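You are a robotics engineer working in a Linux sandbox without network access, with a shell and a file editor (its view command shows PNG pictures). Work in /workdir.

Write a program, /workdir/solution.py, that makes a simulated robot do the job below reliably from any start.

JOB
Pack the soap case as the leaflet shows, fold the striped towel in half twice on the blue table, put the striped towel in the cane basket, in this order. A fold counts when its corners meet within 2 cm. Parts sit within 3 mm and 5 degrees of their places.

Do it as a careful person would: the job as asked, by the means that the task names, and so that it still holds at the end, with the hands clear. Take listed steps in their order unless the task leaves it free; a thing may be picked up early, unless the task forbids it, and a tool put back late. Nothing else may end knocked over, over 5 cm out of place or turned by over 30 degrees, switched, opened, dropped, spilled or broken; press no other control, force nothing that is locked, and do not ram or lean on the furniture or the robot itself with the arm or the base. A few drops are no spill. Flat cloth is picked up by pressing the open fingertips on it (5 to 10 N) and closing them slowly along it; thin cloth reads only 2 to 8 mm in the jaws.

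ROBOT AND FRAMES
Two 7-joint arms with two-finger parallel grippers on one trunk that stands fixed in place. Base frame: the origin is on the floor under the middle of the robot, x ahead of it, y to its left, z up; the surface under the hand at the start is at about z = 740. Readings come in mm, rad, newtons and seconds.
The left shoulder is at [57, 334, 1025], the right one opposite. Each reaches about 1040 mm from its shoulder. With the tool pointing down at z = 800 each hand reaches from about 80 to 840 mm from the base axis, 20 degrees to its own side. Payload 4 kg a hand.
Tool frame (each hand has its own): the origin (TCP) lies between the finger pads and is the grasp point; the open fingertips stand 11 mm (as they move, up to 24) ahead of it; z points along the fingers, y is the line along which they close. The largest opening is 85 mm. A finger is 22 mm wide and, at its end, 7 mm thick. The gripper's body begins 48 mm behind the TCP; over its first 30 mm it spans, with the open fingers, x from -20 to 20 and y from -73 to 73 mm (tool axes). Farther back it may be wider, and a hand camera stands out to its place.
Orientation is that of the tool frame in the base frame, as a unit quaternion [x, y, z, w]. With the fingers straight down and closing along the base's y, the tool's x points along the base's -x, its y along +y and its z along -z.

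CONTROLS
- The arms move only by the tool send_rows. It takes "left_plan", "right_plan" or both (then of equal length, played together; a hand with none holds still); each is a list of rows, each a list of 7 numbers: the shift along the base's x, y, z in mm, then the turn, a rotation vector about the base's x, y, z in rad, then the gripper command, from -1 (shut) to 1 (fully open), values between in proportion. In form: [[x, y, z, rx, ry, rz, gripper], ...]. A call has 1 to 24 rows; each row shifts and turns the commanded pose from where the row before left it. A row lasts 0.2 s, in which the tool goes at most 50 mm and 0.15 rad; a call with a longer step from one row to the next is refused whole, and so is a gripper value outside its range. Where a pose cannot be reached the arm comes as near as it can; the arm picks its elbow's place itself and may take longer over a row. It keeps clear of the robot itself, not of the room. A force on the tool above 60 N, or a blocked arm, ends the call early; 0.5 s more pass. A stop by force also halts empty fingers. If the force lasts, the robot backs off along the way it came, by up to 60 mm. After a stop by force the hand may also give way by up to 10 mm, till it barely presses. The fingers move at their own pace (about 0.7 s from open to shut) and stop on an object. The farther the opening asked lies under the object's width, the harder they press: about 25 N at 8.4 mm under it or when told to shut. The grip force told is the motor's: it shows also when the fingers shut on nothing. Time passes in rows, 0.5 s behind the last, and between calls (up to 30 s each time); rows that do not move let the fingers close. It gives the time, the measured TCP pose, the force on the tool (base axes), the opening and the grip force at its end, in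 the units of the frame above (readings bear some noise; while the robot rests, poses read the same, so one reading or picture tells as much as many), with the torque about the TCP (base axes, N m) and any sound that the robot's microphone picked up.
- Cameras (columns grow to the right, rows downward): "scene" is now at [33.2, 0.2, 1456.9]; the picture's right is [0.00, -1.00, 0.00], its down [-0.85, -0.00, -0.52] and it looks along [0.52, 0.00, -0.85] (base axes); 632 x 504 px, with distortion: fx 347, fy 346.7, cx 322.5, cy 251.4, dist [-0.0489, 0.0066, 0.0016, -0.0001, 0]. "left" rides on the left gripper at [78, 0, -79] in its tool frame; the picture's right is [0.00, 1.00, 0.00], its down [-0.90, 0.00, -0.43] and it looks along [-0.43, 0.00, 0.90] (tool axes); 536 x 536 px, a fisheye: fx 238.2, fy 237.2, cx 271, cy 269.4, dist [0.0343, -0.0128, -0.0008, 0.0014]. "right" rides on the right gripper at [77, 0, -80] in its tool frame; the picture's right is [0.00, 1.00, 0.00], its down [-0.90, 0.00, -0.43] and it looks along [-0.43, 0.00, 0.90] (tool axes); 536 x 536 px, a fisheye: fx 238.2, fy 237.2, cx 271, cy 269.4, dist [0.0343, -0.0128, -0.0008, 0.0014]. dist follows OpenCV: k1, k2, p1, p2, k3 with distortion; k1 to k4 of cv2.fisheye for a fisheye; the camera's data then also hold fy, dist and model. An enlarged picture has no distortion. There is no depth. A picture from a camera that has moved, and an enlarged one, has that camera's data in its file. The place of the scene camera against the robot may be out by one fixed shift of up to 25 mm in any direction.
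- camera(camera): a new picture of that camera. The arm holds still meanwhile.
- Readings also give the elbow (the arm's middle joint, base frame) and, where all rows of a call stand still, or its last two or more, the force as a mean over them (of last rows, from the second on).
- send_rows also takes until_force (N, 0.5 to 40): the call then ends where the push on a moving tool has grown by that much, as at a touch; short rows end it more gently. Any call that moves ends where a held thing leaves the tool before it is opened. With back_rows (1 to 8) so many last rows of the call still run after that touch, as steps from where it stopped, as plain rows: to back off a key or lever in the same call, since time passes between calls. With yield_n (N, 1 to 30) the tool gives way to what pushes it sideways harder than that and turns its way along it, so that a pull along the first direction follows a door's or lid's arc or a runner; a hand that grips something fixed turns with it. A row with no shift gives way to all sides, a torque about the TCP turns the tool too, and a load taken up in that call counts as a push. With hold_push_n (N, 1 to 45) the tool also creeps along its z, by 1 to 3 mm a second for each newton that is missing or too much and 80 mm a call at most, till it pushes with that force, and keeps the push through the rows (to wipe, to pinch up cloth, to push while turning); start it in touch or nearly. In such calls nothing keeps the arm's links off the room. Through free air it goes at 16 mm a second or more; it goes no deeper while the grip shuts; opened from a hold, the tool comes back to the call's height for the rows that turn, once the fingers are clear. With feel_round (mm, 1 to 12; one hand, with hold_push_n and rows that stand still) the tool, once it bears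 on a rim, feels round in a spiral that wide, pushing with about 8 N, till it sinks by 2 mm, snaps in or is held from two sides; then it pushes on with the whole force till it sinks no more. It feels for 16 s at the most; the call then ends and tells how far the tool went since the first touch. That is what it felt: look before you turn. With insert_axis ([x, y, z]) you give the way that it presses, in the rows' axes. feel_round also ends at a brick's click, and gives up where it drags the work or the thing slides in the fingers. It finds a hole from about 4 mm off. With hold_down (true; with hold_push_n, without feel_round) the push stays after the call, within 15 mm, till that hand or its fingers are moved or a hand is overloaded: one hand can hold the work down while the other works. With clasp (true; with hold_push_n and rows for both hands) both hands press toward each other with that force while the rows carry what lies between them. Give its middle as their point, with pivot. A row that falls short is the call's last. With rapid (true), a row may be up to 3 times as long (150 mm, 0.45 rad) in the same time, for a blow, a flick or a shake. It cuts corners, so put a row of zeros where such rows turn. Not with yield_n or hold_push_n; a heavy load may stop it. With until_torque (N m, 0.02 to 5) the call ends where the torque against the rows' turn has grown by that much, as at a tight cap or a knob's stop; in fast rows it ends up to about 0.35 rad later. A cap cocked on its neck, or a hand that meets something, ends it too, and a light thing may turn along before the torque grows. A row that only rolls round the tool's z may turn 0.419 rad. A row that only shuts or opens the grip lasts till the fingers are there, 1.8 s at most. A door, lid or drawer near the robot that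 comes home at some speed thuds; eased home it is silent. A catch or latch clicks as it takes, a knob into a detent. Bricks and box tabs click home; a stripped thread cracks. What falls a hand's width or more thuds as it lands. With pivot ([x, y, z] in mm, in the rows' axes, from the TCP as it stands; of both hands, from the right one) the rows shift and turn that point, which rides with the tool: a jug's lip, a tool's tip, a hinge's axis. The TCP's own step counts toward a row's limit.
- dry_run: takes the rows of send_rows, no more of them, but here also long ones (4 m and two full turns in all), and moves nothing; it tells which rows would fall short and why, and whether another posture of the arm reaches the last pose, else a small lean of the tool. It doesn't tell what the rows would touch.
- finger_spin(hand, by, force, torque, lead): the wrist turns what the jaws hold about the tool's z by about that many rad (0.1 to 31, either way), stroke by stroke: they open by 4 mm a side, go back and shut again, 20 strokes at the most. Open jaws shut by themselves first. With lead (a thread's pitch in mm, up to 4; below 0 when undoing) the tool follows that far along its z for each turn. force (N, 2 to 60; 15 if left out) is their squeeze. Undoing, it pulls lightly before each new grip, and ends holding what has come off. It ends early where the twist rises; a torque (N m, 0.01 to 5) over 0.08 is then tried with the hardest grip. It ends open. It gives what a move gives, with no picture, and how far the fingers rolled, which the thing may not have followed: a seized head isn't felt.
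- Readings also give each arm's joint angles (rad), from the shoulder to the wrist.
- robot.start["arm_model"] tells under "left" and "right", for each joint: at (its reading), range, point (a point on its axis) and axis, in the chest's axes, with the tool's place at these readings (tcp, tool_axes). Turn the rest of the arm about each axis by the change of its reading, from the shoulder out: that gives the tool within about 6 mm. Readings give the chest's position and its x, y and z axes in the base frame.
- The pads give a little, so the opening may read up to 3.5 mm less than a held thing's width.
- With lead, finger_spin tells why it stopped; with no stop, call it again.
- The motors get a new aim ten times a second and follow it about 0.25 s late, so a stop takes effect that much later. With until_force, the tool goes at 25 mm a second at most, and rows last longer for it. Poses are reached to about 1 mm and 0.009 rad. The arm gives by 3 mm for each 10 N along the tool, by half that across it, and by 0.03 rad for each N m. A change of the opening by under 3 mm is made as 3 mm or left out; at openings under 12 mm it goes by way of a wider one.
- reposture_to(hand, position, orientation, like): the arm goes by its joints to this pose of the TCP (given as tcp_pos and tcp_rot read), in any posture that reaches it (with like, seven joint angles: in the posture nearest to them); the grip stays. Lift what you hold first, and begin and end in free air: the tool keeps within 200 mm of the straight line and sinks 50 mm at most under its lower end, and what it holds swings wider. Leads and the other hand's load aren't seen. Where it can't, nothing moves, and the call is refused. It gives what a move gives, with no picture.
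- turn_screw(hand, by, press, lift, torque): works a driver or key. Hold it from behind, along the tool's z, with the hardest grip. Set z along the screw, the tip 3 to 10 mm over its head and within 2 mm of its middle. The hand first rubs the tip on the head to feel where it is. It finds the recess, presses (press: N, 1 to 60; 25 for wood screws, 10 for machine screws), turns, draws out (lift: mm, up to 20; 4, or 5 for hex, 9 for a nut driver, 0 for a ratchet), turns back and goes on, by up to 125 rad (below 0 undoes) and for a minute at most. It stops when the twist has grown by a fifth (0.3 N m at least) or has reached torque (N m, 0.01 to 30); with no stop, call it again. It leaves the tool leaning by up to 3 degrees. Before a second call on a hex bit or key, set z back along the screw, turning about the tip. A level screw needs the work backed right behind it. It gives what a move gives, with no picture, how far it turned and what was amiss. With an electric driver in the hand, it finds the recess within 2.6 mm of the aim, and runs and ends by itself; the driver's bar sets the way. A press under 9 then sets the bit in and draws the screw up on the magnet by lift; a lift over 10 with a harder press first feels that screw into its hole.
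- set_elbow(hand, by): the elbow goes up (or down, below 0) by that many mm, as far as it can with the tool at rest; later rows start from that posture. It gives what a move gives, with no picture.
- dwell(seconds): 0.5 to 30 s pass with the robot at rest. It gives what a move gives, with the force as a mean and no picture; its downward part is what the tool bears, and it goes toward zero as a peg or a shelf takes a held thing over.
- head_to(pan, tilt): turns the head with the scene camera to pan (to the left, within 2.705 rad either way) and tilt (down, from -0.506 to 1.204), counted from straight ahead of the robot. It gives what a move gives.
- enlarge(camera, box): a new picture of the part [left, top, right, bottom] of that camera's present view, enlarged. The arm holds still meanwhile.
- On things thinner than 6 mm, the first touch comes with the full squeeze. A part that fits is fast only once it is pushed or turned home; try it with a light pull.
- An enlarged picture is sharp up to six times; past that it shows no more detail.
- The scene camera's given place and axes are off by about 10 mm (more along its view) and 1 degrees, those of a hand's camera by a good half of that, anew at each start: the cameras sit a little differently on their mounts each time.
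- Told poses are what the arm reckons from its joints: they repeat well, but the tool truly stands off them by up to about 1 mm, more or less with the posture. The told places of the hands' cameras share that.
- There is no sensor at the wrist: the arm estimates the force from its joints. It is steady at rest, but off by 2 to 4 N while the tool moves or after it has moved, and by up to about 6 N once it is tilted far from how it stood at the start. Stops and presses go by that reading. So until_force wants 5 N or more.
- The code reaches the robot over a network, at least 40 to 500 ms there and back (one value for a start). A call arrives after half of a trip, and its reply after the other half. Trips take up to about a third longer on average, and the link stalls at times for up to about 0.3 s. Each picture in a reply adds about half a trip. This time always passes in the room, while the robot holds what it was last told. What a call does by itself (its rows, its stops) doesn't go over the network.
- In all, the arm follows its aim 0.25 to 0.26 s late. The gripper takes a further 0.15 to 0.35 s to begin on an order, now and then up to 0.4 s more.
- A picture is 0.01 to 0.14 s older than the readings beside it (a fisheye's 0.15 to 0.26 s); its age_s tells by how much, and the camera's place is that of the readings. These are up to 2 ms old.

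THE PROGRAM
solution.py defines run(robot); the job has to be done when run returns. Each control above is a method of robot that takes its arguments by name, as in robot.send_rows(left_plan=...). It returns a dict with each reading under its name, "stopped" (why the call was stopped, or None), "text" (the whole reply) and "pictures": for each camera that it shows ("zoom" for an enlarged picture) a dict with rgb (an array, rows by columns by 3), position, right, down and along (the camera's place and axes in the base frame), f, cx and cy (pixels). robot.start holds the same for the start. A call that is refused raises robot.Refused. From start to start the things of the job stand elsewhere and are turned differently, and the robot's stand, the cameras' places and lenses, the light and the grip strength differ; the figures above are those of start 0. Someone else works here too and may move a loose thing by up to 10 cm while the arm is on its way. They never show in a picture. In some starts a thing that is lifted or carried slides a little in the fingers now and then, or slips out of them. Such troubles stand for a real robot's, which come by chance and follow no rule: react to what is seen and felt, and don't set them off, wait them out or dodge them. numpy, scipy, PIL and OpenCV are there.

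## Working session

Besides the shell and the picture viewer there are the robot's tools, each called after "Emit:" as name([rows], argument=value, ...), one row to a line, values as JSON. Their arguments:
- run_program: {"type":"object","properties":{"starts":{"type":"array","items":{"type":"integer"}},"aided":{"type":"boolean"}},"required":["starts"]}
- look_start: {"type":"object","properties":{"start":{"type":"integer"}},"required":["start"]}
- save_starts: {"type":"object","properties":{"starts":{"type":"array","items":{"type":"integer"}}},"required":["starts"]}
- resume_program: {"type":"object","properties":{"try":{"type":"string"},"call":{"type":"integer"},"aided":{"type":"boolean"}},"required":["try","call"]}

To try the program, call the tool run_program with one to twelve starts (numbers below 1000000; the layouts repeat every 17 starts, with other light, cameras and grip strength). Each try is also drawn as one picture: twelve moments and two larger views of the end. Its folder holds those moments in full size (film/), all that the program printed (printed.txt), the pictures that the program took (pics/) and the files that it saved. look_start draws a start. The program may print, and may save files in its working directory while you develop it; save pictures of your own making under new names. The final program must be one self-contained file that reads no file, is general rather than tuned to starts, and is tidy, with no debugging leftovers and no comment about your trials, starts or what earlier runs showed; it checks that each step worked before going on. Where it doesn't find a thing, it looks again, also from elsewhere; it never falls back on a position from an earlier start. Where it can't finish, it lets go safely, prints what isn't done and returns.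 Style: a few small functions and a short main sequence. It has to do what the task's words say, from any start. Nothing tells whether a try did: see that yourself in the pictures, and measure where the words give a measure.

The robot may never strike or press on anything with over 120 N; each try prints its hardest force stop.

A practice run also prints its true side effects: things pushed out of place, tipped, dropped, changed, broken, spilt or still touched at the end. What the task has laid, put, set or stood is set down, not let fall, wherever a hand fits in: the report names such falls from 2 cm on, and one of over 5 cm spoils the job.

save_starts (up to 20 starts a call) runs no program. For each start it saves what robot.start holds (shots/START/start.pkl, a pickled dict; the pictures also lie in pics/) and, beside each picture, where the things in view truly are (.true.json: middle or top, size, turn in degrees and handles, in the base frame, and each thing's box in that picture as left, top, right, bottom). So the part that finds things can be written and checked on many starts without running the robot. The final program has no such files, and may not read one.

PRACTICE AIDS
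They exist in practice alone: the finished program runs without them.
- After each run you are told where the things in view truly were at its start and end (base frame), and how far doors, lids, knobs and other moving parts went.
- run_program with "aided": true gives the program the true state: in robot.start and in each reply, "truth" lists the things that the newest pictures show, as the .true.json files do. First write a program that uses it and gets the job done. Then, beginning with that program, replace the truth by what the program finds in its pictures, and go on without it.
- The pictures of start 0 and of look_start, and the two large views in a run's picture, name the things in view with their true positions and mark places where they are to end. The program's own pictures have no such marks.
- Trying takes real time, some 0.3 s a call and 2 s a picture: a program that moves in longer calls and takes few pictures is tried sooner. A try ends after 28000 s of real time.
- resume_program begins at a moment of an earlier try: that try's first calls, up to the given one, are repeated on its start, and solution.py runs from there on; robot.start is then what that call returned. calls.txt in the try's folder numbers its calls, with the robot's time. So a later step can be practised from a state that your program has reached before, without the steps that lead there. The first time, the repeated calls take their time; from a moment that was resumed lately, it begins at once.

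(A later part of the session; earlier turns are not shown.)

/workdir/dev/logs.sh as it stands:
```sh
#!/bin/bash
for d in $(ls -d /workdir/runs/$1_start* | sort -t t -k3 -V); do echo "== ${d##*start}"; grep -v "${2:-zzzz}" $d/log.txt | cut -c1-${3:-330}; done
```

```bash
cd /workdir && dev/logs.sh 046 "fold1" | cut -c1-220
```

```text
== 2452
V 0 (-0.6, 0.2, 35, 0) (68, 12, 25) undo 0
   pinch (2.4, 33.4) (2.4, 33.5)
   pinch (2.0, 33.6) (3.6, 13.0)
   hang2 NL(8,11,22) NR(-7,-5,27) FR(-3,-5,19) FL(3,-2,21) at 454,34 top 224 S 22
   fold2 NL(1,10,0) NR(0,-8,5) FR(-1,0,3) FL(0,-2,2) at 463,30 top 21 S 18
  mode 1
   pinch (13.2, 32.8)
   grasp NL(-1,10,0) NR(0,-6,4) FR(-1,-2,2) FL(1,-2,1) at 516,30 top 30 S 17
   hang3 NL(3,12,174) NR(-8,-14,182) FR(2,0,174) FL(3,2,174) at 608,32 top 211 S 29
   laid NL(3,12,0) NR(-5,-14,9) FR(0,0,3) FL(1,2,3) at 548,40 top 40 S 29
    stop stopped in row 3 (right hand): the held thing left the tool; the comma
   END NL(2,12,0) NR(-3,-12,5) FR(0,0,3) FL(2,0,2) at 503,39 top 22 S 24
  mode -1
   pinch (8.8, 21.9)
   grasp NL(-1,12,0) NR(1,-12,2) FR(-1,-1,1) FL(2,0,1) at 503,40 top 36 S 24
   hang3 NL(4,12,171) NR(-2,-14,183) FR(-2,-1,175) FL(1,2,175) at 586,39 top 221 S 29
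   laid NL(0,12,5) NR(0,-13,12) FR(-1,-1,6) FL(1,2,6) at 582,-397 top 51 S 26
   END NL(0,10,5) NR(-2,-9,9) FR(0,-1,6) FL(1,0,5) at 567,-397 top 45 S 19
== 2472
V 1 (0.5, 0.2, 0, 15) (80, 12, 25) undo 0
   pinch (2.4, 21.4) (2.4, 21.7)
   pinch (2.7, 6.4) (3.2, 21.8)
   hang2 NL(8,10,20) NR(-12,-4,25) FR(0,-6,19) FL(4,0,21) at 449,76 top 222 S 25
   fold2 NL(0,6,0) NR(0,-4,5) FR(-1,0,3) FL(1,-2,2) at 460,64 top 27 S 11
  mode -1
   pinch (13.5, 17.9)
   grasp NL(1,6,0) NR(-2,-6,4) FR(0,2,1) FL(2,-2,1) at 458,65 top 35 S 12
   hang3 NL(2,6,161) NR(-2,-5,167) FR(-2,0,165) FL(2,-1,163) at 530,65 top 210 S 13
   laid NL(1,6,2) NR(-1,-5,6) FR(0,0,5) FL(1,-1,4) at 479,70 top 50 S 12
   END NL(6,5,0) NR(-12,-4,5) FR(2,2,1) FL(5,-3,0) at 461,69 top 42 S 21
  mode 1
   pinch (20.8, 20.1)
   grasp NL(10,6,-1) NR(-27,-6,0) FR(7,2,1) FL(10,-1,0) at 531,71 top 44 S 39
  WHY every row is in reach
      right [626.  45. 934.] [628.  48. 953.] [ 0.51  1.07 -0.35  0.49  0.3   1.61  0.9 ]
dev_run main ends carry move <run_path>.Trouble: the right hand did not get to its place
== 2490
V 2 (1, 0.2, 35, 10) (68, 16, 25) undo 1
   pinch (2.4, 42.9) (2.4, 43.1)
   pinch (2.0, 42.9) (2.8, 43.1)
   hang2 NL(6,12,22) NR(-11,-5,27) FR(2,-3,22) FL(4,-4,22) at 395,-5 top 224 S 25
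   fold2 NL(0,8,0) NR(-1,-6,5) FR(0,2,3) FL(0,-4,2) at 413,-10 top 22 S 15
  mode -1
   pinch (11.6, 36.7)
   grasp NL(2,8,0) NR(-2,-6,4) FR(-2,1,1) FL(2,-3,1) at 412,-8 top 29 S 15
   hang3 NL(5,11,184) NR(-3,-10,179) FR(-2,0,180) FL(0,-2,179) at 491,-10 top 214 S 23
   laid NL(2,8,9) NR(-2,-8,10) FR(-2,1,10) FL(1,0,10) at 427,-4 top 42 S 17
    stop stopped in row 3 (right hand): the held thing left the tool; the comma
   END NL(6,12,0) NR(-2,-7,9) FR(-3,0,11) FL(-2,-4,8) at 403,-10 top 28 S 22
  mode 1
   pinch (9.6, 42.6)
   grasp NL(9,10,0) NR(-4,-8,4) FR(-4,2,3) FL(0,-4,1) at 466,-8 top 35 S 22
   hang3 NL(8,8,186) NR(-3,-10,177) FR(-3,3,176) FL(-1,-2,175) at 554,-8 top 221 S 23
   laid NL(10,8,13) NR(-4,-9,7) FR(-4,3,6) FL(-2,-2,5) at 533,-473 top 59 S 23
    stop stopped in row 3 (right hand): the held thing left the tool; the comma
   END NL(9,12,10) NR(-5,-11,9) FR(-3,2,7) FL(-2,-3,6) at 485,-490 top 59 S 27
== 2500
V 3 (0.7, 0.2, 35, 0) (80, 16, 25) undo 1
   pinch (2.3, 44.1) (2.3, 43.9)
   pinch (2.0, 42.2) (3.2, 26.1)
   hang2 NL(12,11,20) NR(-9,-6,25) FR(-8,-4,21) FL(6,-2,22) at 393,8 top 222 S 27
   fold2 NL(0,8,0) NR(0,-6,5) FR(0,1,3) FL(0,-2,2) at 418,10 top 21 S 15
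  mode 1
   pinch (8.1, 36.2)
   grasp NL(4,8,2) NR(-8,-8,0) FR(2,2,0) FL(2,0,0) at 499,16 top 35 S 20
   hang3 NL(2,8,173) NR(-3,-6,168) FR(0,0,170) FL(1,-2,170) at 576,11 top 208 S 16
   laid NL(2,8,14) NR(-2,-6,9) FR(0,0,11) FL(1,-2,11) at 521,19 top 50 S 15
   END NL(13,10,5) NR(-17,-7,0) FR(-4,-1,0) FL(8,-3,0) at 497,21 top 36 S 35
  mode -1
   pinch (6.8, 35.8)
   grasp NL(16,6,2) NR(-7,2,19) FR(-19,2,2) FL(11,-11,0) at 479,26 top 46 S 35
   hang3 NL(6,-12,0) NR(-11,-6,119) FR(-7,-4,99) FL(11,23,94) at 581,31 top 217 S 120
dev_run main ends <run_path>.Trouble: lost
== 2519
V 4 (-0.6, 0.2, 0, 15) (68, 12, 45) undo 0
   pinch (2.3, 25.7) (2.3, 25.8)
   pinch (2.3, 8.1) (4.0, 3.5)
   hang2 NL(8,16,21) NR(-7,-6,26) FR(-2,-7,18) FL(2,-2,21) at 455,72 top 223 S 27
   fold2 NL(0,6,0) NR(1,-3,5) FR(-1,1,3) FL(1,-4,2) at 461,66 top 22 S 10
  mode -1
   pinch (12.0, 24.2)
   grasp NL(7,9,0) NR(-5,-4,2) FR(-4,-1,2) FL(2,-3,1) at 453,60 top 34 S 18
   hang3 NL(-14,-61,0) NR(-3,21,181) FR(-1,20,174) FL(18,19,152) at 518,19 top 217 S 199
dev_run main ends <run_path>.Trouble: lost
== 2533
V 5 (0.5, 0.2, 35, 10) (80, 12, 45) undo 0
   pinch (2.3, 38.7) (2.3, 38.8)
   pinch (2.3, 16.9) (4.4, 4.4)
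   hang2 NL(10,8,21) NR(-8,-4,27) FR(-7,-4,21) FL(5,0,22) at 394,10 top 224 S 22
   fold2 NL(0,5,0) NR(-1,-5,5) FR(0,3,3) FL(1,-3,2) at 412,2 top 25 S 11
  mode -1
   pinch (7.6, 33.2)
   grasp NL(8,9,0) NR(-14,-12,0) FR(-2,3,0) FL(8,1,0) at 414,2 top 41 S 30
   hang3 NL(9,8,173) NR(-11,-10,173) FR(-4,0,174) FL(7,0,176) at 487,0 top 216 S 27
   laid NL(9,8,12) NR(-11,-10,11) FR(-4,0,13) FL(7,0,15) at 435,4 top 55 S 27
   END NL(26,15,0) NR(-10,-4,2) FR(-12,-3,0) FL(-4,-8,0) at 384,2 top 33 S 42
  mode 1
   pinch (11.1, 33.7)
   grasp NL(6,24,0) NR(3,-10,21) FR(-6,-8,15) FL(-4,-6,6) at 436,-14 top 44 S 41
   hang3 NL(11,2,100) NR(-3,8,137) FR(-2,4,121) FL(-5,-14,112) at 546,-6 top 219 S 40
   laid NL(52,4,5) NR(-57,-4,5) FR(-23,12,5) FL(28,-12,5) at 603,-360 top 58 S 108
   END NL(62,3,5) NR(-87,-7,5) FR(-12,15,5) FL(38,-11,5) at 589,-362 top 46 S 150
== 2555
V 6 (1, 0.35, 35, 0) (68, 16, 45) undo 1
   pinch (2.4, 28.2) (2.4, 28.8)
   pinch (2.8, 7.4) (3.2, 29.9)
   hang2 NL(8,12,21) NR(-9,-4,26) FR(-3,-4,20) FL(4,-2,23) at 401,-5 top 223 S 24
   fold2 NL(0,7,0) NR(0,-5,5) FR(0,0,3) FL(1,-3,2) at 412,-10 top 22 S 13
  mode 1
   pinch (12.4, 27.6)
   grasp NL(6,6,0) NR(-4,-6,2) FR(-2,1,2) FL(2,-2,1) at 474,-10 top 30 S 16
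   hang3 NL(-57,-78,6) NR(14,19,172) FR(19,26,170) FL(25,32,167) at 534,-47 top 216 S 212
dev_run main ends <run_path>.Trouble: lost
== 2578
V 7 (0.7, 0.35, 0, 15) (80, 16, 45) undo 1
   pinch (2.9, 7.5) (2.9, 9.3)
   pinch (2.5, 9.6) (3.2, 17.0)
   hang2 NL(5,14,22) NR(-5,-6,26) FR(-3,-5,20) FL(2,-2,22) at 397,5 top 223 S 23
   fold2 NL(-1,4,0) NR(0,-2,5) FR(0,2,3) FL(1,-3,2) at 410,-4 top 33 S 8
  mode -1
   pinch (13.0, 38.9)
   grasp NL(2,3,0) NR(-3,0,0) FR(-1,1,0) FL(3,-3,1) at 412,-7 top 37 S 7
   hang3 NL(2,2,175) NR(-4,-1,174) FR(-1,1,173) FL(4,-3,175) at 474,-13 top 210 S 8
   laid NL(1,2,20) NR(-4,0,15) FR(-2,2,14) FL(4,-4,15) at 425,-9 top 51 S 9
    stop stopped in row 3 (right hand): the held thing left the tool; the comma
   END NL(4,6,11) NR(-4,-3,5) FR(-3,-1,4) FL(2,-3,4) at 436,0 top 41 S 13
  mode 1
   pinch (8.3, 33.0)
   grasp NL(8,10,20) NR(-8,-6,5) FR(-6,-3,6) FL(4,-2,7) at 506,-2 top 62 S 27
   hang3 NL(8,8,190) NR(-7,-6,173) FR(-6,-2,175) FL(5,-2,176) at 584,-1 top 233 S 27
   laid NL(8,8,32) NR(-7,-6,16) FR(-6,-2,18) FL(5,-1,19) at 637,-373 top 76 S 26
    stop stopped in row 3 (right hand): the held thing left the tool; the comma
   END NL(14,14,23) NR(-9,-7,7) FR(-7,-5,7) FL(2,-2,8) at 593,-345 top 51 S 35
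== 2596
V 8 (-0.6, 0.35, 35, 10) (68, 12, 25) undo 0
   pinch (2.4, 36.7) (2.4, 37.1)
   pinch (2.4, 10.9) (4.0, 9.4)
   hang2 NL(6,9,21) NR(-10,-4,27) FR(0,-4,21) FL(4,0,22) at 395,12 top 223 S 22
   fold2 NL(0,4,0) NR(0,-4,5) FR(0,2,3) FL(0,-1,2) at 414,7 top 22 S 9
  mode -1
   pinch (12.3, 36.2)
   grasp NL(2,4,0) NR(-2,-6,4) FR(0,2,2) FL(1,-2,1) at 414,9 top 29 S 11
   hang3 NL(1,4,174) NR(-2,-5,178) FR(-1,1,176) FL(1,-1,175) at 489,6 top 213 S 10
   laid NL(1,4,1) NR(-1,-4,5) FR(-1,2,3) FL(1,-2,2) at 430,10 top 41 S 10
   END NL(14,13,0) NR(-6,-7,2) FR(-6,-2,1) FL(-2,-3,0) at 393,-3 top 25 S 29
  mode 1
   pinch (8.8, 37.0)
   grasp NL(21,17,0) NR(-5,-10,14) FR(-9,-4,5) FL(-8,-2,0) at 455,-6 top 44 S 40
   hang3 NL(9,10,166) NR(-7,-5,179) FR(-5,-6,178) FL(3,1,165) at 538,-11 top 231 S 25
   laid NL(6,11,5) NR(-5,-6,20) FR(-1,-6,17) FL(-1,1,5) at 624,-362 top 60 S 25
    stop stopped in row 3 (right hand): the held thing left the tool; the comma
   END NL(7,7,5) NR(-5,-1,10) FR(-1,-2,8) FL(-1,-3,6) at 577,-350 top 45 S 15
== 2615
V 9 (0.5, 0.35, 35, 0) (80, 12, 25) undo 0
   pinch (2.3, 22.5) (2.3, 22.5)
   pinch (2.7, 2.5) (4.0, 5.2)
   hang2 NL(10,10,19) NR(-7,-6,25) FR(-6,-6,18) FL(3,2,21) at 446,33 top 222 S 23
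   fold2 NL(1,12,0) NR(2,-2,3) FR(-5,-6,2) FL(1,-4,2) at 467,41 top 27 S 20
  mode 1
   pinch (8.8, 20.5)
   grasp NL(-1,11,0) NR(6,-4,5) FR(-4,-4,2) FL(0,-3,1) at 532,45 top 37 S 17
   hang3 NL(1,12,150) NR(2,-2,167) FR(-4,-4,154) FL(2,-6,150) at 613,38 top 210 S 22
   laid NL(6,14,0) NR(7,-2,12) FR(-7,-4,9) FL(-5,-8,1) at 550,49 top 48 S 25
   END NL(24,14,0) NR(-8,-2,3) FR(-9,-2,1) FL(-6,-9,0) at 530,45 top 34 S 38
  mode -1
   pinch (10.1, 21.3)
   grasp NL(35,10,0) NR(-18,-2,3) FR(-15,-2,0) FL(-1,-8,0) at 533,48 top 48 S 54
   hang3 NL(4,10,146) NR(-4,-3,131) FR(-2,0,130) FL(4,-6,145) at 623,47 top 221 S 21
   laid NL(-1,11,5) NR(0,-5,5) FR(4,-2,5) FL(-4,-5,7) at 656,-328 top 64 S 16
   END NL(1,12,6) NR(-1,-5,5) FR(2,-2,6) FL(-2,-5,8) at 659,-327 top 61 S 18
== 2633
V 10 (1, 0.35, 0, 15) (68, 16, 25) undo 1
   pinch (2.3, 24.2) (2.3, 23.9)
   pinch (2.7, 3.7) (3.1, 23.1)
   hang2 NL(8,4,20) NR(-8,5,36) FR(-3,-6,20) FL(2,-4,22) at 447,35 top 225 S 23
   fold2 NL(-4,-1,0) NR(8,8,3) FR(-4,-1,3) FL(0,-6,2) at 466,32 top 32 S 16
  mode -1
   pinch (6.3, 14.9)
   grasp NL(-4,-1,0) NR(8,8,2) FR(-4,-1,4) FL(-1,-6,1) at 462,30 top 39 S 17
   hang3 NL(-38,-76,1) NR(12,29,180) FR(6,24,162) FL(20,22,157) at 534,6 top 219 S 213
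dev_run main ends <run_path>.Trouble: lost
== 2651
V 11 (0.7, 0.35, 35, 10) (80, 16, 25) undo 1
   pinch (2.4, 32.0) (2.4, 31.6)
   pinch (2.7, 5.2) (4.4, 7.2)
   hang2 NL(6,10,20) NR(-6,-4,27) FR(-2,-6,18) FL(3,0,21) at 397,4 top 222 S 19
   fold2 NL(0,5,0) NR(0,-2,5) FR(0,1,3) FL(2,-3,2) at 415,5 top 21 S 9
  mode -1
   pinch (8.5, 26.9)
   grasp NL(4,3,0) NR(-6,-2,3) FR(0,2,0) FL(2,-3,0) at 420,7 top 35 S 12
   hang3 NL(2,3,165) NR(-3,-1,165) FR(-1,2,166) FL(1,-4,166) at 495,1 top 207 S 7
   laid NL(2,3,7) NR(-3,0,7) FR(-1,2,8) FL(1,-4,7) at 440,5 top 49 S 7
   END NL(5,4,0) NR(-5,-2,5) FR(-2,1,2) FL(1,-3,1) at 431,13 top 25 S 13
  mode 1
   pinch (10.5, 30.8)
   grasp NL(8,8,0) NR(-7,-8,5) FR(-2,2,3) FL(1,-2,1) at 505,16 top 42 S 22
   hang3 NL(10,6,161) NR(-10,-6,165) FR(-4,1,163) FL(2,-2,161) at 585,11 top 218 S 24
   laid NL(7,6,5) NR(-8,-6,7) FR(-1,1,6) FL(1,-2,5) at 557,-359 top 60 S 19
   END NL(9,6,5) NR(-9,-3,10) FR(-1,0,9) FL(0,-3,7) at 498,-358 top 47 S 20
```

```bash
cd /workdir
cat src/a_head.py src/b_vision.py
```

```text
"""Pack the soap case, fold the striped towel twice and put it in the cane basket.

Lengths are mm and angles rad, in the robot's base frame. A pose is a 4x4 matrix.
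"""
import re
from collections import namedtuple

import cv2
import numpy as np
from scipy.optimize import least_squares
from scipy.spatial.transform import Rotation

TABLE = 740.0
X, Y, Z = np.eye(3)


class Trouble(Exception):
    """A step did not work."""


# ---------------------------------------------------------------- geometry

def turn(vector):
    return Rotation.from_rotvec(vector).as_matrix()


def pose(position=(0, 0, 0), rotation=np.eye(3)):
    matrix = np.eye(4)
    matrix[:3, :3], matrix[:3, 3] = rotation, position
    return matrix


def at(point, height=0.0):
    """The point that lies this high over the table, above the given one."""
    return np.array([point[0], point[1], TABLE + height])


def standing(point, yaw, height=0.0):
    return pose(at(point, height), turn(Z * yaw))


def apply(frame, points):
    return np.asarray(points, float) @ frame[:3, :3].T + frame[:3, 3]


def nudge(frame, step):
    """Shift and turn a frame by six numbers given in its own axes."""
    return frame @ pose(step[:3], turn(step[3:]))


def heading(vector):
    return np.arctan2(vector[1], vector[0])


def flat(vector):
    return np.array([vector[0], vector[1], 0.0]) / np.hypot(vector[0], vector[1])


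def wrap(angle, period=2 * np.pi):
    return (angle + period / 2) % period - period / 2


def apart(a, b):
    """Horizontal distance of two poses."""
    return np.linalg.norm(a[:2, 3] - b[:2, 3])


def outline(length, width, height, radius=0.0):
    """Points round a level rectangle whose corners are rounded off."""
    points = []
    for quarter, (a, b) in enumerate(((1, 1), (-1, 1), (-1, -1), (1, -1))):
        for angle in (quarter + np.linspace(0, 1, 9 if radius else 1)) * np.pi / 2:
            points.append((a * (length / 2 - radius) + radius * np.cos(angle),
                           b * (width / 2 - radius) + radius * np.sin(angle), height))
    return points


def solid(length, width, radius, *levels):
    """A convex body from its outline at several (height, inset) levels."""
    return [point for height, inset in levels
            for point in outline(length - 2 * inset, width - 2 * inset, height, max(radius - inset, 0))]


# ---------------------------------------------------------------- the things

# A part's frame lies in the middle of its underside, with x along its length. top is the height at which its footprint
# shows, span its width between the jaws and tips how high above its underside the fingers end.
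Part = namedtuple('Part', 'name colour length width top span tips hull')
SOAP = solid(33, 52, 4, (0, 4), (1.2, 1.2), (4, 0), (30, 0), (32.8, 1.2), (34, 4))
CASE = Part('soap case', 'copper', 175, 79, 28, 0, 0, solid(175, 79, 0, (0, 0), (20.5, 0), (32, 3.5)))
LID = Part('lid', 'copper', 175, 79, 30, 79, 8, solid(175, 79, 0, (0, 0), (30, 0), (35, 6)))
STRAINER = Part('strainer', 'grey', 161, 65, 6, 4, 14, solid(161, 65, 0, (6, 0)))
LAUREL = Part('laurel soap', 'green', 33, 52, 28, 52, 23.5, SOAP)
ROSE = Part('rose soap', 'pink', 33, 52, 28, 52, 23.5, SOAP)
PUMICE = Part('pumice stone', 'grey', 40, 40, 26, 40, 16, solid(40, 40, 20, (0, 3), (8, 0), (26, 0), (34, 3.3)))
HENNA = Part('henna pot', 'gold', 30, 30, 33, 30, 17, solid(30, 30, 15, (0, 2.3), (2, 1.3), (27, 0), (32, 0), (35, 2)))
HOLES = np.array([(side * (11 + 9.8 * i), 11.16 * j, 6) for side in (1, -1) for i in range(7) for j in range(-2, 3)])

# The leaflet: each part, in order, with its place in the case.
LEAFLET = ((STRAINER, (0, 0, 4)), (LAUREL, (-61.5, 0, 10)), (ROSE, (-22, 0, 10)), (PUMICE, (25, 0, 10)),
           (HENNA, (63.3, 0, 10)), (LID, (0, 0, 22)))
RIM = 32

# Warmth and greenness (see chroma) of each material, counted from those of the table top.
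COLOURS = {'table': (0, 0), 'grey': (.48, -.02), 'copper': (1.2, -.08), 'green': (.82, .2), 'pink': (.68, -.22),
           'gold': (1.34, .22), 'teal': (-.7, .3), 'red': (1.2, -.42), 'bleached': (.42, -.14)}
COLOUR_SPREAD = (.2, .08)


# ---------------------------------------------------------------- seeing

def chroma(rgb):
    """Warmth and greenness of each pixel; neither depends on how brightly it is lit."""
    r, g, b = np.moveaxis(np.log(np.maximum(rgb, 0) + 8), -1, 0)
    return np.stack([r - b, g - (r + b) / 2], -1)


class View:
    """A picture with its camera. mount corrects the told place of the camera, table is the table's colour in it."""

    def __init__(self, picture, mount=np.zeros(6), table=None):
        self.rgb = np.asarray(picture['rgb'], np.float32)
        u, _, vt = np.linalg.svd(np.array([picture['right'], picture['down'], picture['along']]).T)
        self.told = pose(picture['position'], u @ vt)
        self.frame = nudge(self.told, mount)
        self.focal = np.array([picture['f'], picture.get('fy', picture['f'])])
        self.centre = np.array([picture['cx'], picture['cy']])
        self.fisheye = picture.get('model') == 'fisheye'
        self.dist = np.array(picture.get('dist', [0] * 5), float)
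        self.table = self.table_colour() if table is None else table

    def table_colour(self):
        colours = chroma(cv2.blur(self.rgb, (5, 5)))[self.rgb.min(-1) > 30]
        warmth = colours[:, 0]
        return np.median(colours[warmth < np.percentile(warmth, 3) + .12], 0)

    def project(self, points, frame=None):
        frame = self.frame if frame is None else frame
        x, y, z = np.moveaxis((np.asarray(points, float) - frame[:3, 3]) @ frame[:3, :3], -1, 0)
        if self.fisheye:
            radius = np.maximum(np.hypot(x, y), 1e-9)
            angle = np.arctan2(radius, z)
            scale = angle * np.polyval([*self.dist[::-1], 1], angle ** 2) / radius
            return np.stack([x * scale, y * scale], -1) * self.focal + self.centre
        x, y = x / np.maximum(z, 1), y / np.maximum(z, 1)
        k1, k2, p1, p2, k3 = self.dist
        r2 = np.minimum(x * x + y * y, 3)
        scale = np.polyval([k3, k2, k1, 1], r2)
        return np.stack([x * scale + 2 * p1 * x * y + p2 * (r2 + 2 * x * x),
                         y * scale + p1 * (r2 + 2 * y * y) + 2 * p2 * x * y], -1) * self.focal + self.centre

    def sample(self, points):
        """The picture's colours at a 2-d array of points; black where they are out of view."""
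        pixels = self.project(points).astype(np.float32)
        return cv2.remap(self.rgb, pixels[..., 0], pixels[..., 1], cv2.INTER_CUBIC)

    def share(self, rgb):
        """For each material, how surely each pixel shows it."""
        colours = chroma(rgb) - self.table
        fits = {name: np.exp(-(((colours - c) / COLOUR_SPREAD) ** 2).sum(-1) / 2) for name, c in COLOURS.items()}
        fits['pink'] += 2 * fits.pop('bleached') * (rgb[..., 0] > 215)
        fits['gold'] += fits.pop('teal')
        total = sum(fits.values()) + .02
        fits['glare'] = total * (rgb[..., :2].min(-1) > 190)
        return {name: (fit / total * (rgb.max(-1) > 18)).astype(np.float32) for name, fit in fits.items()}

    def contrast(self, rgb):
        """Zero on the table, in shade or not, and above zero on everything that lies on it."""
        return abs((rgb[..., 0] + 8) * np.exp(-self.table[0]) - (rgb[..., 2] + 8))

    def cast(self, points, height=0.0):
        """Where the rays through these points meet a level plane."""
        rays = np.asarray(points) - self.frame[:3, 3]
        return self.frame[:3, 3] + rays * ((TABLE + height - self.frame[2, 3]) / rays[..., 2:])


def grid(frame, half_x, half_y, step):
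    """Points in a frame's xy plane; rows run along its x."""
    x, y = np.meshgrid(np.arange(-half_x, half_x + 1e-6, step), np.arange(-half_y, half_y + 1e-6, step), indexing='ij')
    return apply(frame, np.stack([x, y, 0 * x], -1))


def silhouette(view, hull, frame):
    """Points of a convex model that form its outline in the view, and the outline's outward directions on the table."""
    hull = np.array(hull, float)
    shadow = view.cast(apply(frame, hull))
    order = cv2.convexHull(np.float32(shadow[:, :2]), returnPoints=False).ravel()
    corners, sides = hull[order], np.roll(shadow[order], -1, 0) - shadow[order]
    lengths = np.linalg.norm(sides, axis=1)
    places = np.interp((np.arange(160) + .5) / 160 * lengths.sum(), np.r_[0, lengths.cumsum()], np.arange(len(order) + 1))
    side = places.astype(int)
    points = corners[side] + (places - side)[:, None] * (np.roll(corners, -1, 0) - corners)[side]
    return points, np.cross(sides[side] / lengths[side, None], Z)


def spot(view, part, around, reach):
    """The pose within reach of a point where the part's outline suits the colours best, or None."""
    step, half = 2, 2 * int(np.hypot(part.length, part.width) / 4 + 16)
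    points = grid(standing(around, 0, part.top), reach + half, reach + half, step)
    share = view.share(view.sample(points))
    own = share[part.colour]
    if part in (CASE, LID, STRAINER, HENNA):
        own = np.maximum(own, share['glare'] * np.clip(cv2.blur(own, (17, 17)) * 20, 0, 1))
    extra = 0 * own
    if part.colour == 'copper':
        knob = np.clip(cv2.blur(share['gold'], (21, 21)) * 7, 0, 1)
        extra = (knob - 1 if part is LID else -knob) * .6
        own = own + share['gold']
    best = (.75, None)
    for yaw in np.arange(0, np.pi, np.pi / 30) if part.length != part.width else [0]:
        edge, normals = (a[::4] for a in silhouette(view, part.hull, standing(around, yaw)))
        edge = view.cast(apply(standing(around, yaw), edge), part.top)
        outside = (grid(standing(around, 0), half, half, step) @ normals.T - (edge * normals).sum(1)).max(-1)
        inner = (outside < -1) & (outside > (-8 if part is CASE else -99))
        ring = (outside > 2) & (outside < 12)
        inner, ring = (np.float32(m / m.sum()) for m in (inner, ring))
        score = cv2.filter2D(own, -1, inner - ring / 2) + cv2.filter2D(share['table'], -1, (ring - inner) / 2) + extra
        score[np.abs(points[..., :2] - around[:2]).max(-1) > reach] = 0
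        index = np.unravel_index(score.argmax(), score.shape)
        if score[index] > best[0]:
            best = score[index], standing(points[index], yaw)
    spot.score = best[0]  # dev
    return best[1]


def peak(curves):
    """Place and height of each row's maximum, between samples."""
    rows, index = np.arange(len(curves)), curves[:, 1:-1].argmax(1) + 1
    a, b, c = (curves[rows, index + k] for k in (-1, 0, 1))
    return index + np.clip((a - c) / np.minimum(2 * (a - 2 * b + c), -1e-9), -1, 1), b


def varied(frame, free, values):
    step = np.zeros(6)
    step[list(free)] = values
    return nudge(frame, step)


def trace(view, part, frame, free=(0, 1, 5), searches=(8, 4, 2, 1.5), shown=None, on_table=True):
    """Fit the part's outline to the picture's edges. Gives the pose and the share of the outline that was met.

    free lists the steps of nudge() that may change; shown picks the model points that nothing hides."""
    free = [k for k in free if k != 5 or part.length != part.width]
    scale = np.array([1 if k < 3 else .02 for k in free])
    for search in searches:
        points, normals = silhouette(view, part.hull, frame)
        if shown:
            points, normals = points[shown(points)], normals[shown(points)]
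        start = view.cast(apply(frame, points))
        offsets = np.arange(-search - 1, search + 1.01, .25)
        colours = cv2.GaussianBlur(view.sample(start[:, None] + normals[:, None] * offsets[:, None]), (9, 1), 2)
        edges = -np.gradient(view.contrast(colours), axis=1) if on_table else np.linalg.norm(np.gradient(colours, axis=1), axis=2)
        index, strength = peak(edges)
        found, usual = offsets[0] + index * .25, max(np.median(strength), .3)
        weight = np.clip(strength / usual, 0, 1) * (abs(found) < search + .5)

        def moved(x):
            return ((view.cast(apply(varied(frame, free, x), points)) - start) * normals).sum(1)

        if search > 5:
            shifts = np.zeros((len(offsets[::4]) ** 2, len(free) + 1))
            shifts[:, :2] = grid(np.eye(4), search + 1, search + 1, 1).reshape(-1, 3)[:, :2]
            slopes = np.array([moved(unit) for unit in np.eye(len(free))])
            columns = np.clip((shifts[:, :-1] @ slopes - offsets[0]) / .25 + .5, 0, len(offsets) - 1).astype(int)
            best = shifts[np.tanh(edges[np.arange(len(points)), columns] / usual).sum(1).argmax(), :-1]
        else:
            best = least_squares(lambda x: np.r_[(moved(x) - found) * weight, x / scale * .05], 0 * scale,
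                                 loss='cauchy', f_scale=search / 4, x_scale=scale).x
        met, frame = np.mean((abs(moved(best) - found) < 1) & (weight > .3)), varied(frame, free, best)
    return frame, met


def find_holes(view, frame, search=4.0):
    """Model points and pixels of the strainer's holes that show near where this pose has them."""
    offsets = grid(np.eye(4), 7, 7, .5)
    model, pixels = [], []
    for hole in HOLES:
        patch = np.log(np.maximum(view.sample(apply(frame, hole + offsets)).mean(-1), 0) + 8)
        dark = cv2.GaussianBlur(patch, (0, 0), 4) - cv2.GaussianBlur(patch, (0, 0), 2)
        i, j = np.unravel_index(np.where(abs(offsets).max(-1) <= search, dark, -1).argmax(), dark.shape)
        (u, v), _ = peak(np.array([dark[i - 1:i + 2, j], dark[i, j - 1:j + 2]]))
        if dark[i, j] > .04 and abs(offsets[i, j]).max() < search:
            model.append(hole)
            pixels.append(view.project(apply(frame, hole + offsets[i, j] + [(u - 1) / 2, (v - 1) / 2, 0])))
    return np.array(model).reshape(-1, 3), np.array(pixels).reshape(-1, 2)


def fit_holes(view, frame, free=(0, 1, 2, 3, 4, 5)):
    """The strainer's pose from its holes, with the holes that agree; None if too few do."""
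    for search in (4.5, 2.5):
        model, pixels = find_holes(view, frame, search)
        if len(model) < 18:
            return None

        fit = least_squares(lambda x: (view.project(apply(varied(frame, free, x), model)) - pixels).ravel(),
                            np.zeros(len(free)), loss='cauchy', f_scale=search / 5, x_scale='jac')
        frame, good = varied(frame, free, fit.x), np.linalg.norm(fit.fun.reshape(-1, 2), axis=1) < 1
    return (frame, model[good], pixels[good]) if good.sum() >= 18 else None


def fit_mount(sightings):
    """How the camera truly sits on its hand, from (view, pose, holes, pixels) of the resting strainer."""
    first = sightings[0][1]
    yaw = heading(first[:, 0])

    def misfit(x):
        errors = []
        for view, frame, model, pixels in sightings:
            same_way = standing(x[6:8], x[8] + np.pi * (frame[:3, 0] @ first[:3, 0] < 0))
            errors.append(view.project(apply(same_way, model), nudge(view.told, x[:6])) - pixels)
        return np.concatenate(errors).ravel()

    fit = least_squares(misfit, np.r_[np.zeros(6), first[:2, 3], yaw], x_scale='jac')
    fit_mount.x = fit.x  # dev
    return fit.x[:6], np.sqrt(np.mean(fit.fun ** 2))
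```

```bash
cd /workdir && cat src/c_motion.py src/e_cloth.py
```

```text
# ---------------------------------------------------------------- moving

LEFT, RIGHT = HANDS = ('left', 'right')
SIDE = {LEFT: 1, RIGHT: -1}
CAMERA = np.array([78.0, 0, -79])
EASY_JOINTS = [-.36, .37, -.6, 1.62, .22, 1.21, 1.29]
CLEAR = 75  # nothing that lies on the table reaches this high


def down(yaw):
    """Fingers straight down. At yaw 0 the hand's camera is on the robot's side of the hand."""
    return turn(Z * yaw) @ np.diag([-1.0, 1, -1])


def lean(direction, angle):
    """The turn that makes downward fingers point a little along a horizontal direction."""
    return turn(np.cross(direction, Z) * angle)


def tips_ahead(opening):
    return np.sqrt(57.15 ** 2 - (opening / 2 - 4.9) ** 2) - 32


def hand_yaw(hand, frame):
    """The yaw as in down(), counted through the range that this wrist can roll."""
    return SIDE[hand] * ((SIDE[hand] * heading(-frame[:3, 0]) + .3) % (2 * np.pi) - .3)


def raised(frame, height):
    return pose(Z * height) @ frame


def in_reach(hand, frame):
    """The same place, with the fingers leaning outward as far as the arm needs to get there."""
    shoulder, point = np.array([57, 334 * SIDE[hand], 1025]), frame[:3, 3]
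    for angle in np.arange(0, .8, .01):
        rotation = lean(flat(point - shoulder), angle) @ frame[:3, :3]
        if np.linalg.norm(point - 310 * rotation[:, 2] - shoulder) < 719:
            break
    return pose(point, rotation)


class Rig:
    """The robot with its latest readings."""

    def __init__(self, robot):
        self.robot, self.state = robot, robot.start
        self.asked = {hand: 85.0 for hand in HANDS}
        self.mount = {name: np.zeros(6) for name in (LEFT, RIGHT, 'scene')}
        self.table = {}

    def tool(self, hand):
        return pose(self.state[hand + '_tcp_pos'], Rotation.from_quat(self.state[hand + '_tcp_rot']).as_matrix())

    def opening(self, hand):
        return self.state[hand + '_opening']

    def look(self, camera=LEFT):
        picture = self.robot.camera(camera=camera)['pictures'][camera]
        view = View(picture, self.mount[camera], self.table.get(camera))
        self.table[camera] = view.table
        keep(self, camera, picture)  # dev
        return view

    def closer(self, view, points):
        """An enlarged picture of these points of the left hand's present view."""
        pixels = view.project(points)
        middle, half = (pixels.min(0) + pixels.max(0)) / 2, np.ptp(pixels, axis=0).max() / 2 + 8
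        box = np.clip(np.r_[middle - half, middle + half], 0, len(view.rgb) - 1)
        picture = self.robot.enlarge(camera=LEFT, box=[int(x) for x in box])['pictures']['zoom']
        keep(self, 'zoom', picture)  # dev
        return View(picture, self.mount[LEFT], view.table)

    def row(self, hand, shift=(0, 0, 0), spin=(0, 0, 0)):
        return [float(x) for x in (*shift, *spin, np.clip(self.asked[hand] / 42.5 - 1, -1, 1))]

    def play(self, plans, **options):
        """Send the rows of one or both hands. Gives the reason if they were stopped."""
        for first in range(0, len(next(iter(plans.values()))), 24):
            rows = {hand + '_plan': plan[first:first + 24] for hand, plan in plans.items()}
            self.state = self.robot.send_rows(**rows, **options)
            if self.state['stopped']:
                log('    stop', self.state['stopped'][:70])  # dev
                return self.state['stopped']
        return None

    def plan(self, paths, step, settle):
        """Rows that take each hand through its list of poses, all hands in time with each other."""
        plans = {hand: [] for hand in paths}
        now = {hand: self.tool(hand) for hand in paths}
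        for goals in zip(*paths.values()):
            legs = {}
            for hand, goal in zip(paths, goals):
                roll = hand_yaw(hand, goal) - hand_yaw(hand, now[hand])
                tilt = Rotation.from_matrix(goal[:3, :3] @ (turn(Z * roll) @ now[hand][:3, :3]).T).as_rotvec()
                legs[hand] = goal[:3, 3] - now[hand][:3, 3], roll, tilt
                now[hand] = goal
            count = int(max(1 + max(np.linalg.norm(shift) / step, np.hypot(roll, np.linalg.norm(tilt)) / .14)
                            for shift, roll, tilt in legs.values()))
            for hand, (shift, roll, tilt) in legs.items():
                turns = [turn(turn(Z * roll * (s - 1)) @ tilt * s) @ turn(Z * roll * s) for s in np.linspace(0, 1, count + 1)]
                plans[hand] += [self.row(hand, shift / count, Rotation.from_matrix(b @ a.T).as_rotvec())
                                for a, b in zip(turns, turns[1:])]
        return {hand: rows + [self.row(hand)] * settle for hand, rows in plans.items()}

    def move(self, paths, step=45, settle=1):
        """Follow the paths through free air and make sure that the hands arrive."""
        stop = self.play(self.plan(paths, step, settle))
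        if stop and 'left the tool' in stop:
            stop = self.play(self.plan({hand: path[-1:] for hand, path in paths.items()}, step, settle))
        for hand, path in paths.items():
            if stop or np.linalg.norm(self.tool(hand)[:3, 3] - path[-1][:3, 3]) > 15:
                why(self, paths)  # dev
                raise Trouble(f'the {hand} hand did not get to its place')

    def go(self, hand, *path, **options):
        self.move({hand: [in_reach(hand, frame) for frame in path]}, **options)

    def feel(self, hand, goal, step=5, force=7):
        """Go slowly toward a pose till something is touched. Gives the height that was still missing."""
        self.play(self.plan({hand: [goal]}, step, 0), until_force=force)
        return self.tool(hand)[2, 3] - goal[2, 3]

    def jaws(self, opening, *hands, rows=3):
        self.asked.update({hand: opening for hand in hands})
        self.play({hand: [self.row(hand)] * rows for hand in hands})

    def rise(self, hand, height=CLEAR + 30, step=30):
        """Go straight up till the tool point is this high above the table."""
        tool = self.tool(hand)
        if tool[2, 3] < TABLE + height - 1:
            self.go(hand, raised(tool, TABLE + height - tool[2, 3]), step=step, settle=0)

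    def ready(self, hand, point):
        """Bring an arm, by its joints, into the posture that leaves its wrist the widest roll."""
        self.state = self.robot.reposture_to(
            hand=hand, position=list(point), like=EASY_JOINTS,
            orientation=Rotation.from_matrix(down(SIDE[hand] * np.pi / 2)).as_quat().tolist())


def camera_over(point, height, yaw):
    """The tool pose that puts the hand's camera this high above a point of the table."""
    return pose(at(point, height) - down(yaw) @ CAMERA, down(yaw))


# ---------------------------------------------------------------- handling cloth

def fingertips(point, height, rotation):
    """The tool pose that has the shut fingertips this high above a point of the table."""
    return pose(at(point, height) - rotation[:, 2] * 24, rotation)


def press(rig, plans, force):
    """Play rows while the hands press down. Cloth that springs out of the jaws ends a call; go on from there."""
    while next(iter(plans.values())):
        stop = rig.play(plans, hold_push_n=force)
        if not stop:
            return
        if 'left the tool' not in stop:
            raise Trouble('the fingers met something on the towel')
        done = int(re.search(r'row (\d+)', stop).group(1))
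        plans = {hand: rows[done:] for hand, rows in plans.items()}


def pinch(rig, grips, opening, force=7, creep=np.zeros(3)):
    """Press the open fingers on the cloth and close them slowly. With creep, the hand follows one finger."""
    rig.asked.update({hand: opening for hand in grips})
    rig.move({hand: [raised(grip, CLEAR), raised(grip, 10)] for hand, grip in grips.items()})
    press(rig, {hand: [rig.row(hand)] * 8 for hand in grips}, force)
    plans = {hand: [] for hand in grips}
    for narrower in [*np.linspace(opening, 15, round(opening / 6 - 1.5))[1:], 0, 0, 0, 0]:
        for hand in grips:
            shift = creep * (max(rig.asked[hand], 4) - max(narrower, 4)) / 2
            rig.asked[hand] = narrower
            plans[hand].append(rig.row(hand, shift))
    press(rig, plans, force)
    for _ in range(3):
        if min(rig.state[hand + '_grip_force'] for hand in grips) > 14:
            break
        rig.play({hand: [rig.row(hand, Z)] + [rig.row(hand)] * 4 for hand in grips})
    log('   pinch', *[(rig.opening(h), rig.state[h + '_grip_force']) for h in grips])  # dev


def crease(point, yaw, height=0.0, tilt=0.0):
    """The frame of a held crease: y runs along it, x is the way it is laid; tilt makes the fingertips trail."""
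    return pose(at(point, height), turn(Z * yaw) @ lean(-X, tilt))


def carry(rig, grips, start, frames, **options):
    """Take the hands, which hold the cloth at grips, along with a frame that goes from start through frames."""
    rig.move({hand: [frame @ np.linalg.inv(start) @ grip for frame in frames] for hand, grip in grips.items()},
             **{'step': 20, **options})


def lift(rig, grips, start, point, yaw, height):
    """Lift the cloth till it hangs, turning it and taking it to a point on the way. Gives the crease's frame there."""
    origin, first = start[:3, 3], heading(start[:, 0])
    rig.move({hand: [raised(rig.tool(hand), 30)] for hand in grips}, step=15, settle=0)
    frames = [crease(origin + (at(point) - origin) * share, first + (yaw - first) * share, height * up) for share, up
              in ((0, .3), (.05, .55), (.15, .8), (.3, 1), (.5, 1), (.75, 1), (1, 1))]
    carry(rig, grips, start, frames, settle=3)
    return frames[-1]


def lay(rig, grips, start, point, yaw, path, opening=38):
    """Lay the hanging cloth down along (distance, height, tilt) steps from a point, let go and lift the hands off."""
    way = turn(Z * yaw) @ X
    carry(rig, grips, start, [crease(at(point) + way * far, yaw, height, tilt) for far, height, tilt in path])
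    rig.jaws(opening, *grips, rows=4)
    far, height, tilt = path[-1]
    carry(rig, grips, start, [crease(at(point) + way * (far + 20), yaw, height + 20, tilt),
                              crease(at(point) + way * far, yaw, 150)], step=25)


def graze(length):
    """The path that lets cloth hanging by this length touch the table with its hem first, and draws it out flat."""
    steps = [(0, length + 12), (25, length - 2), (55, length - 20), (length + 55, 9)]
    return [(far, height, .35 * far / steps[-1][0]) for far, height in steps]
```

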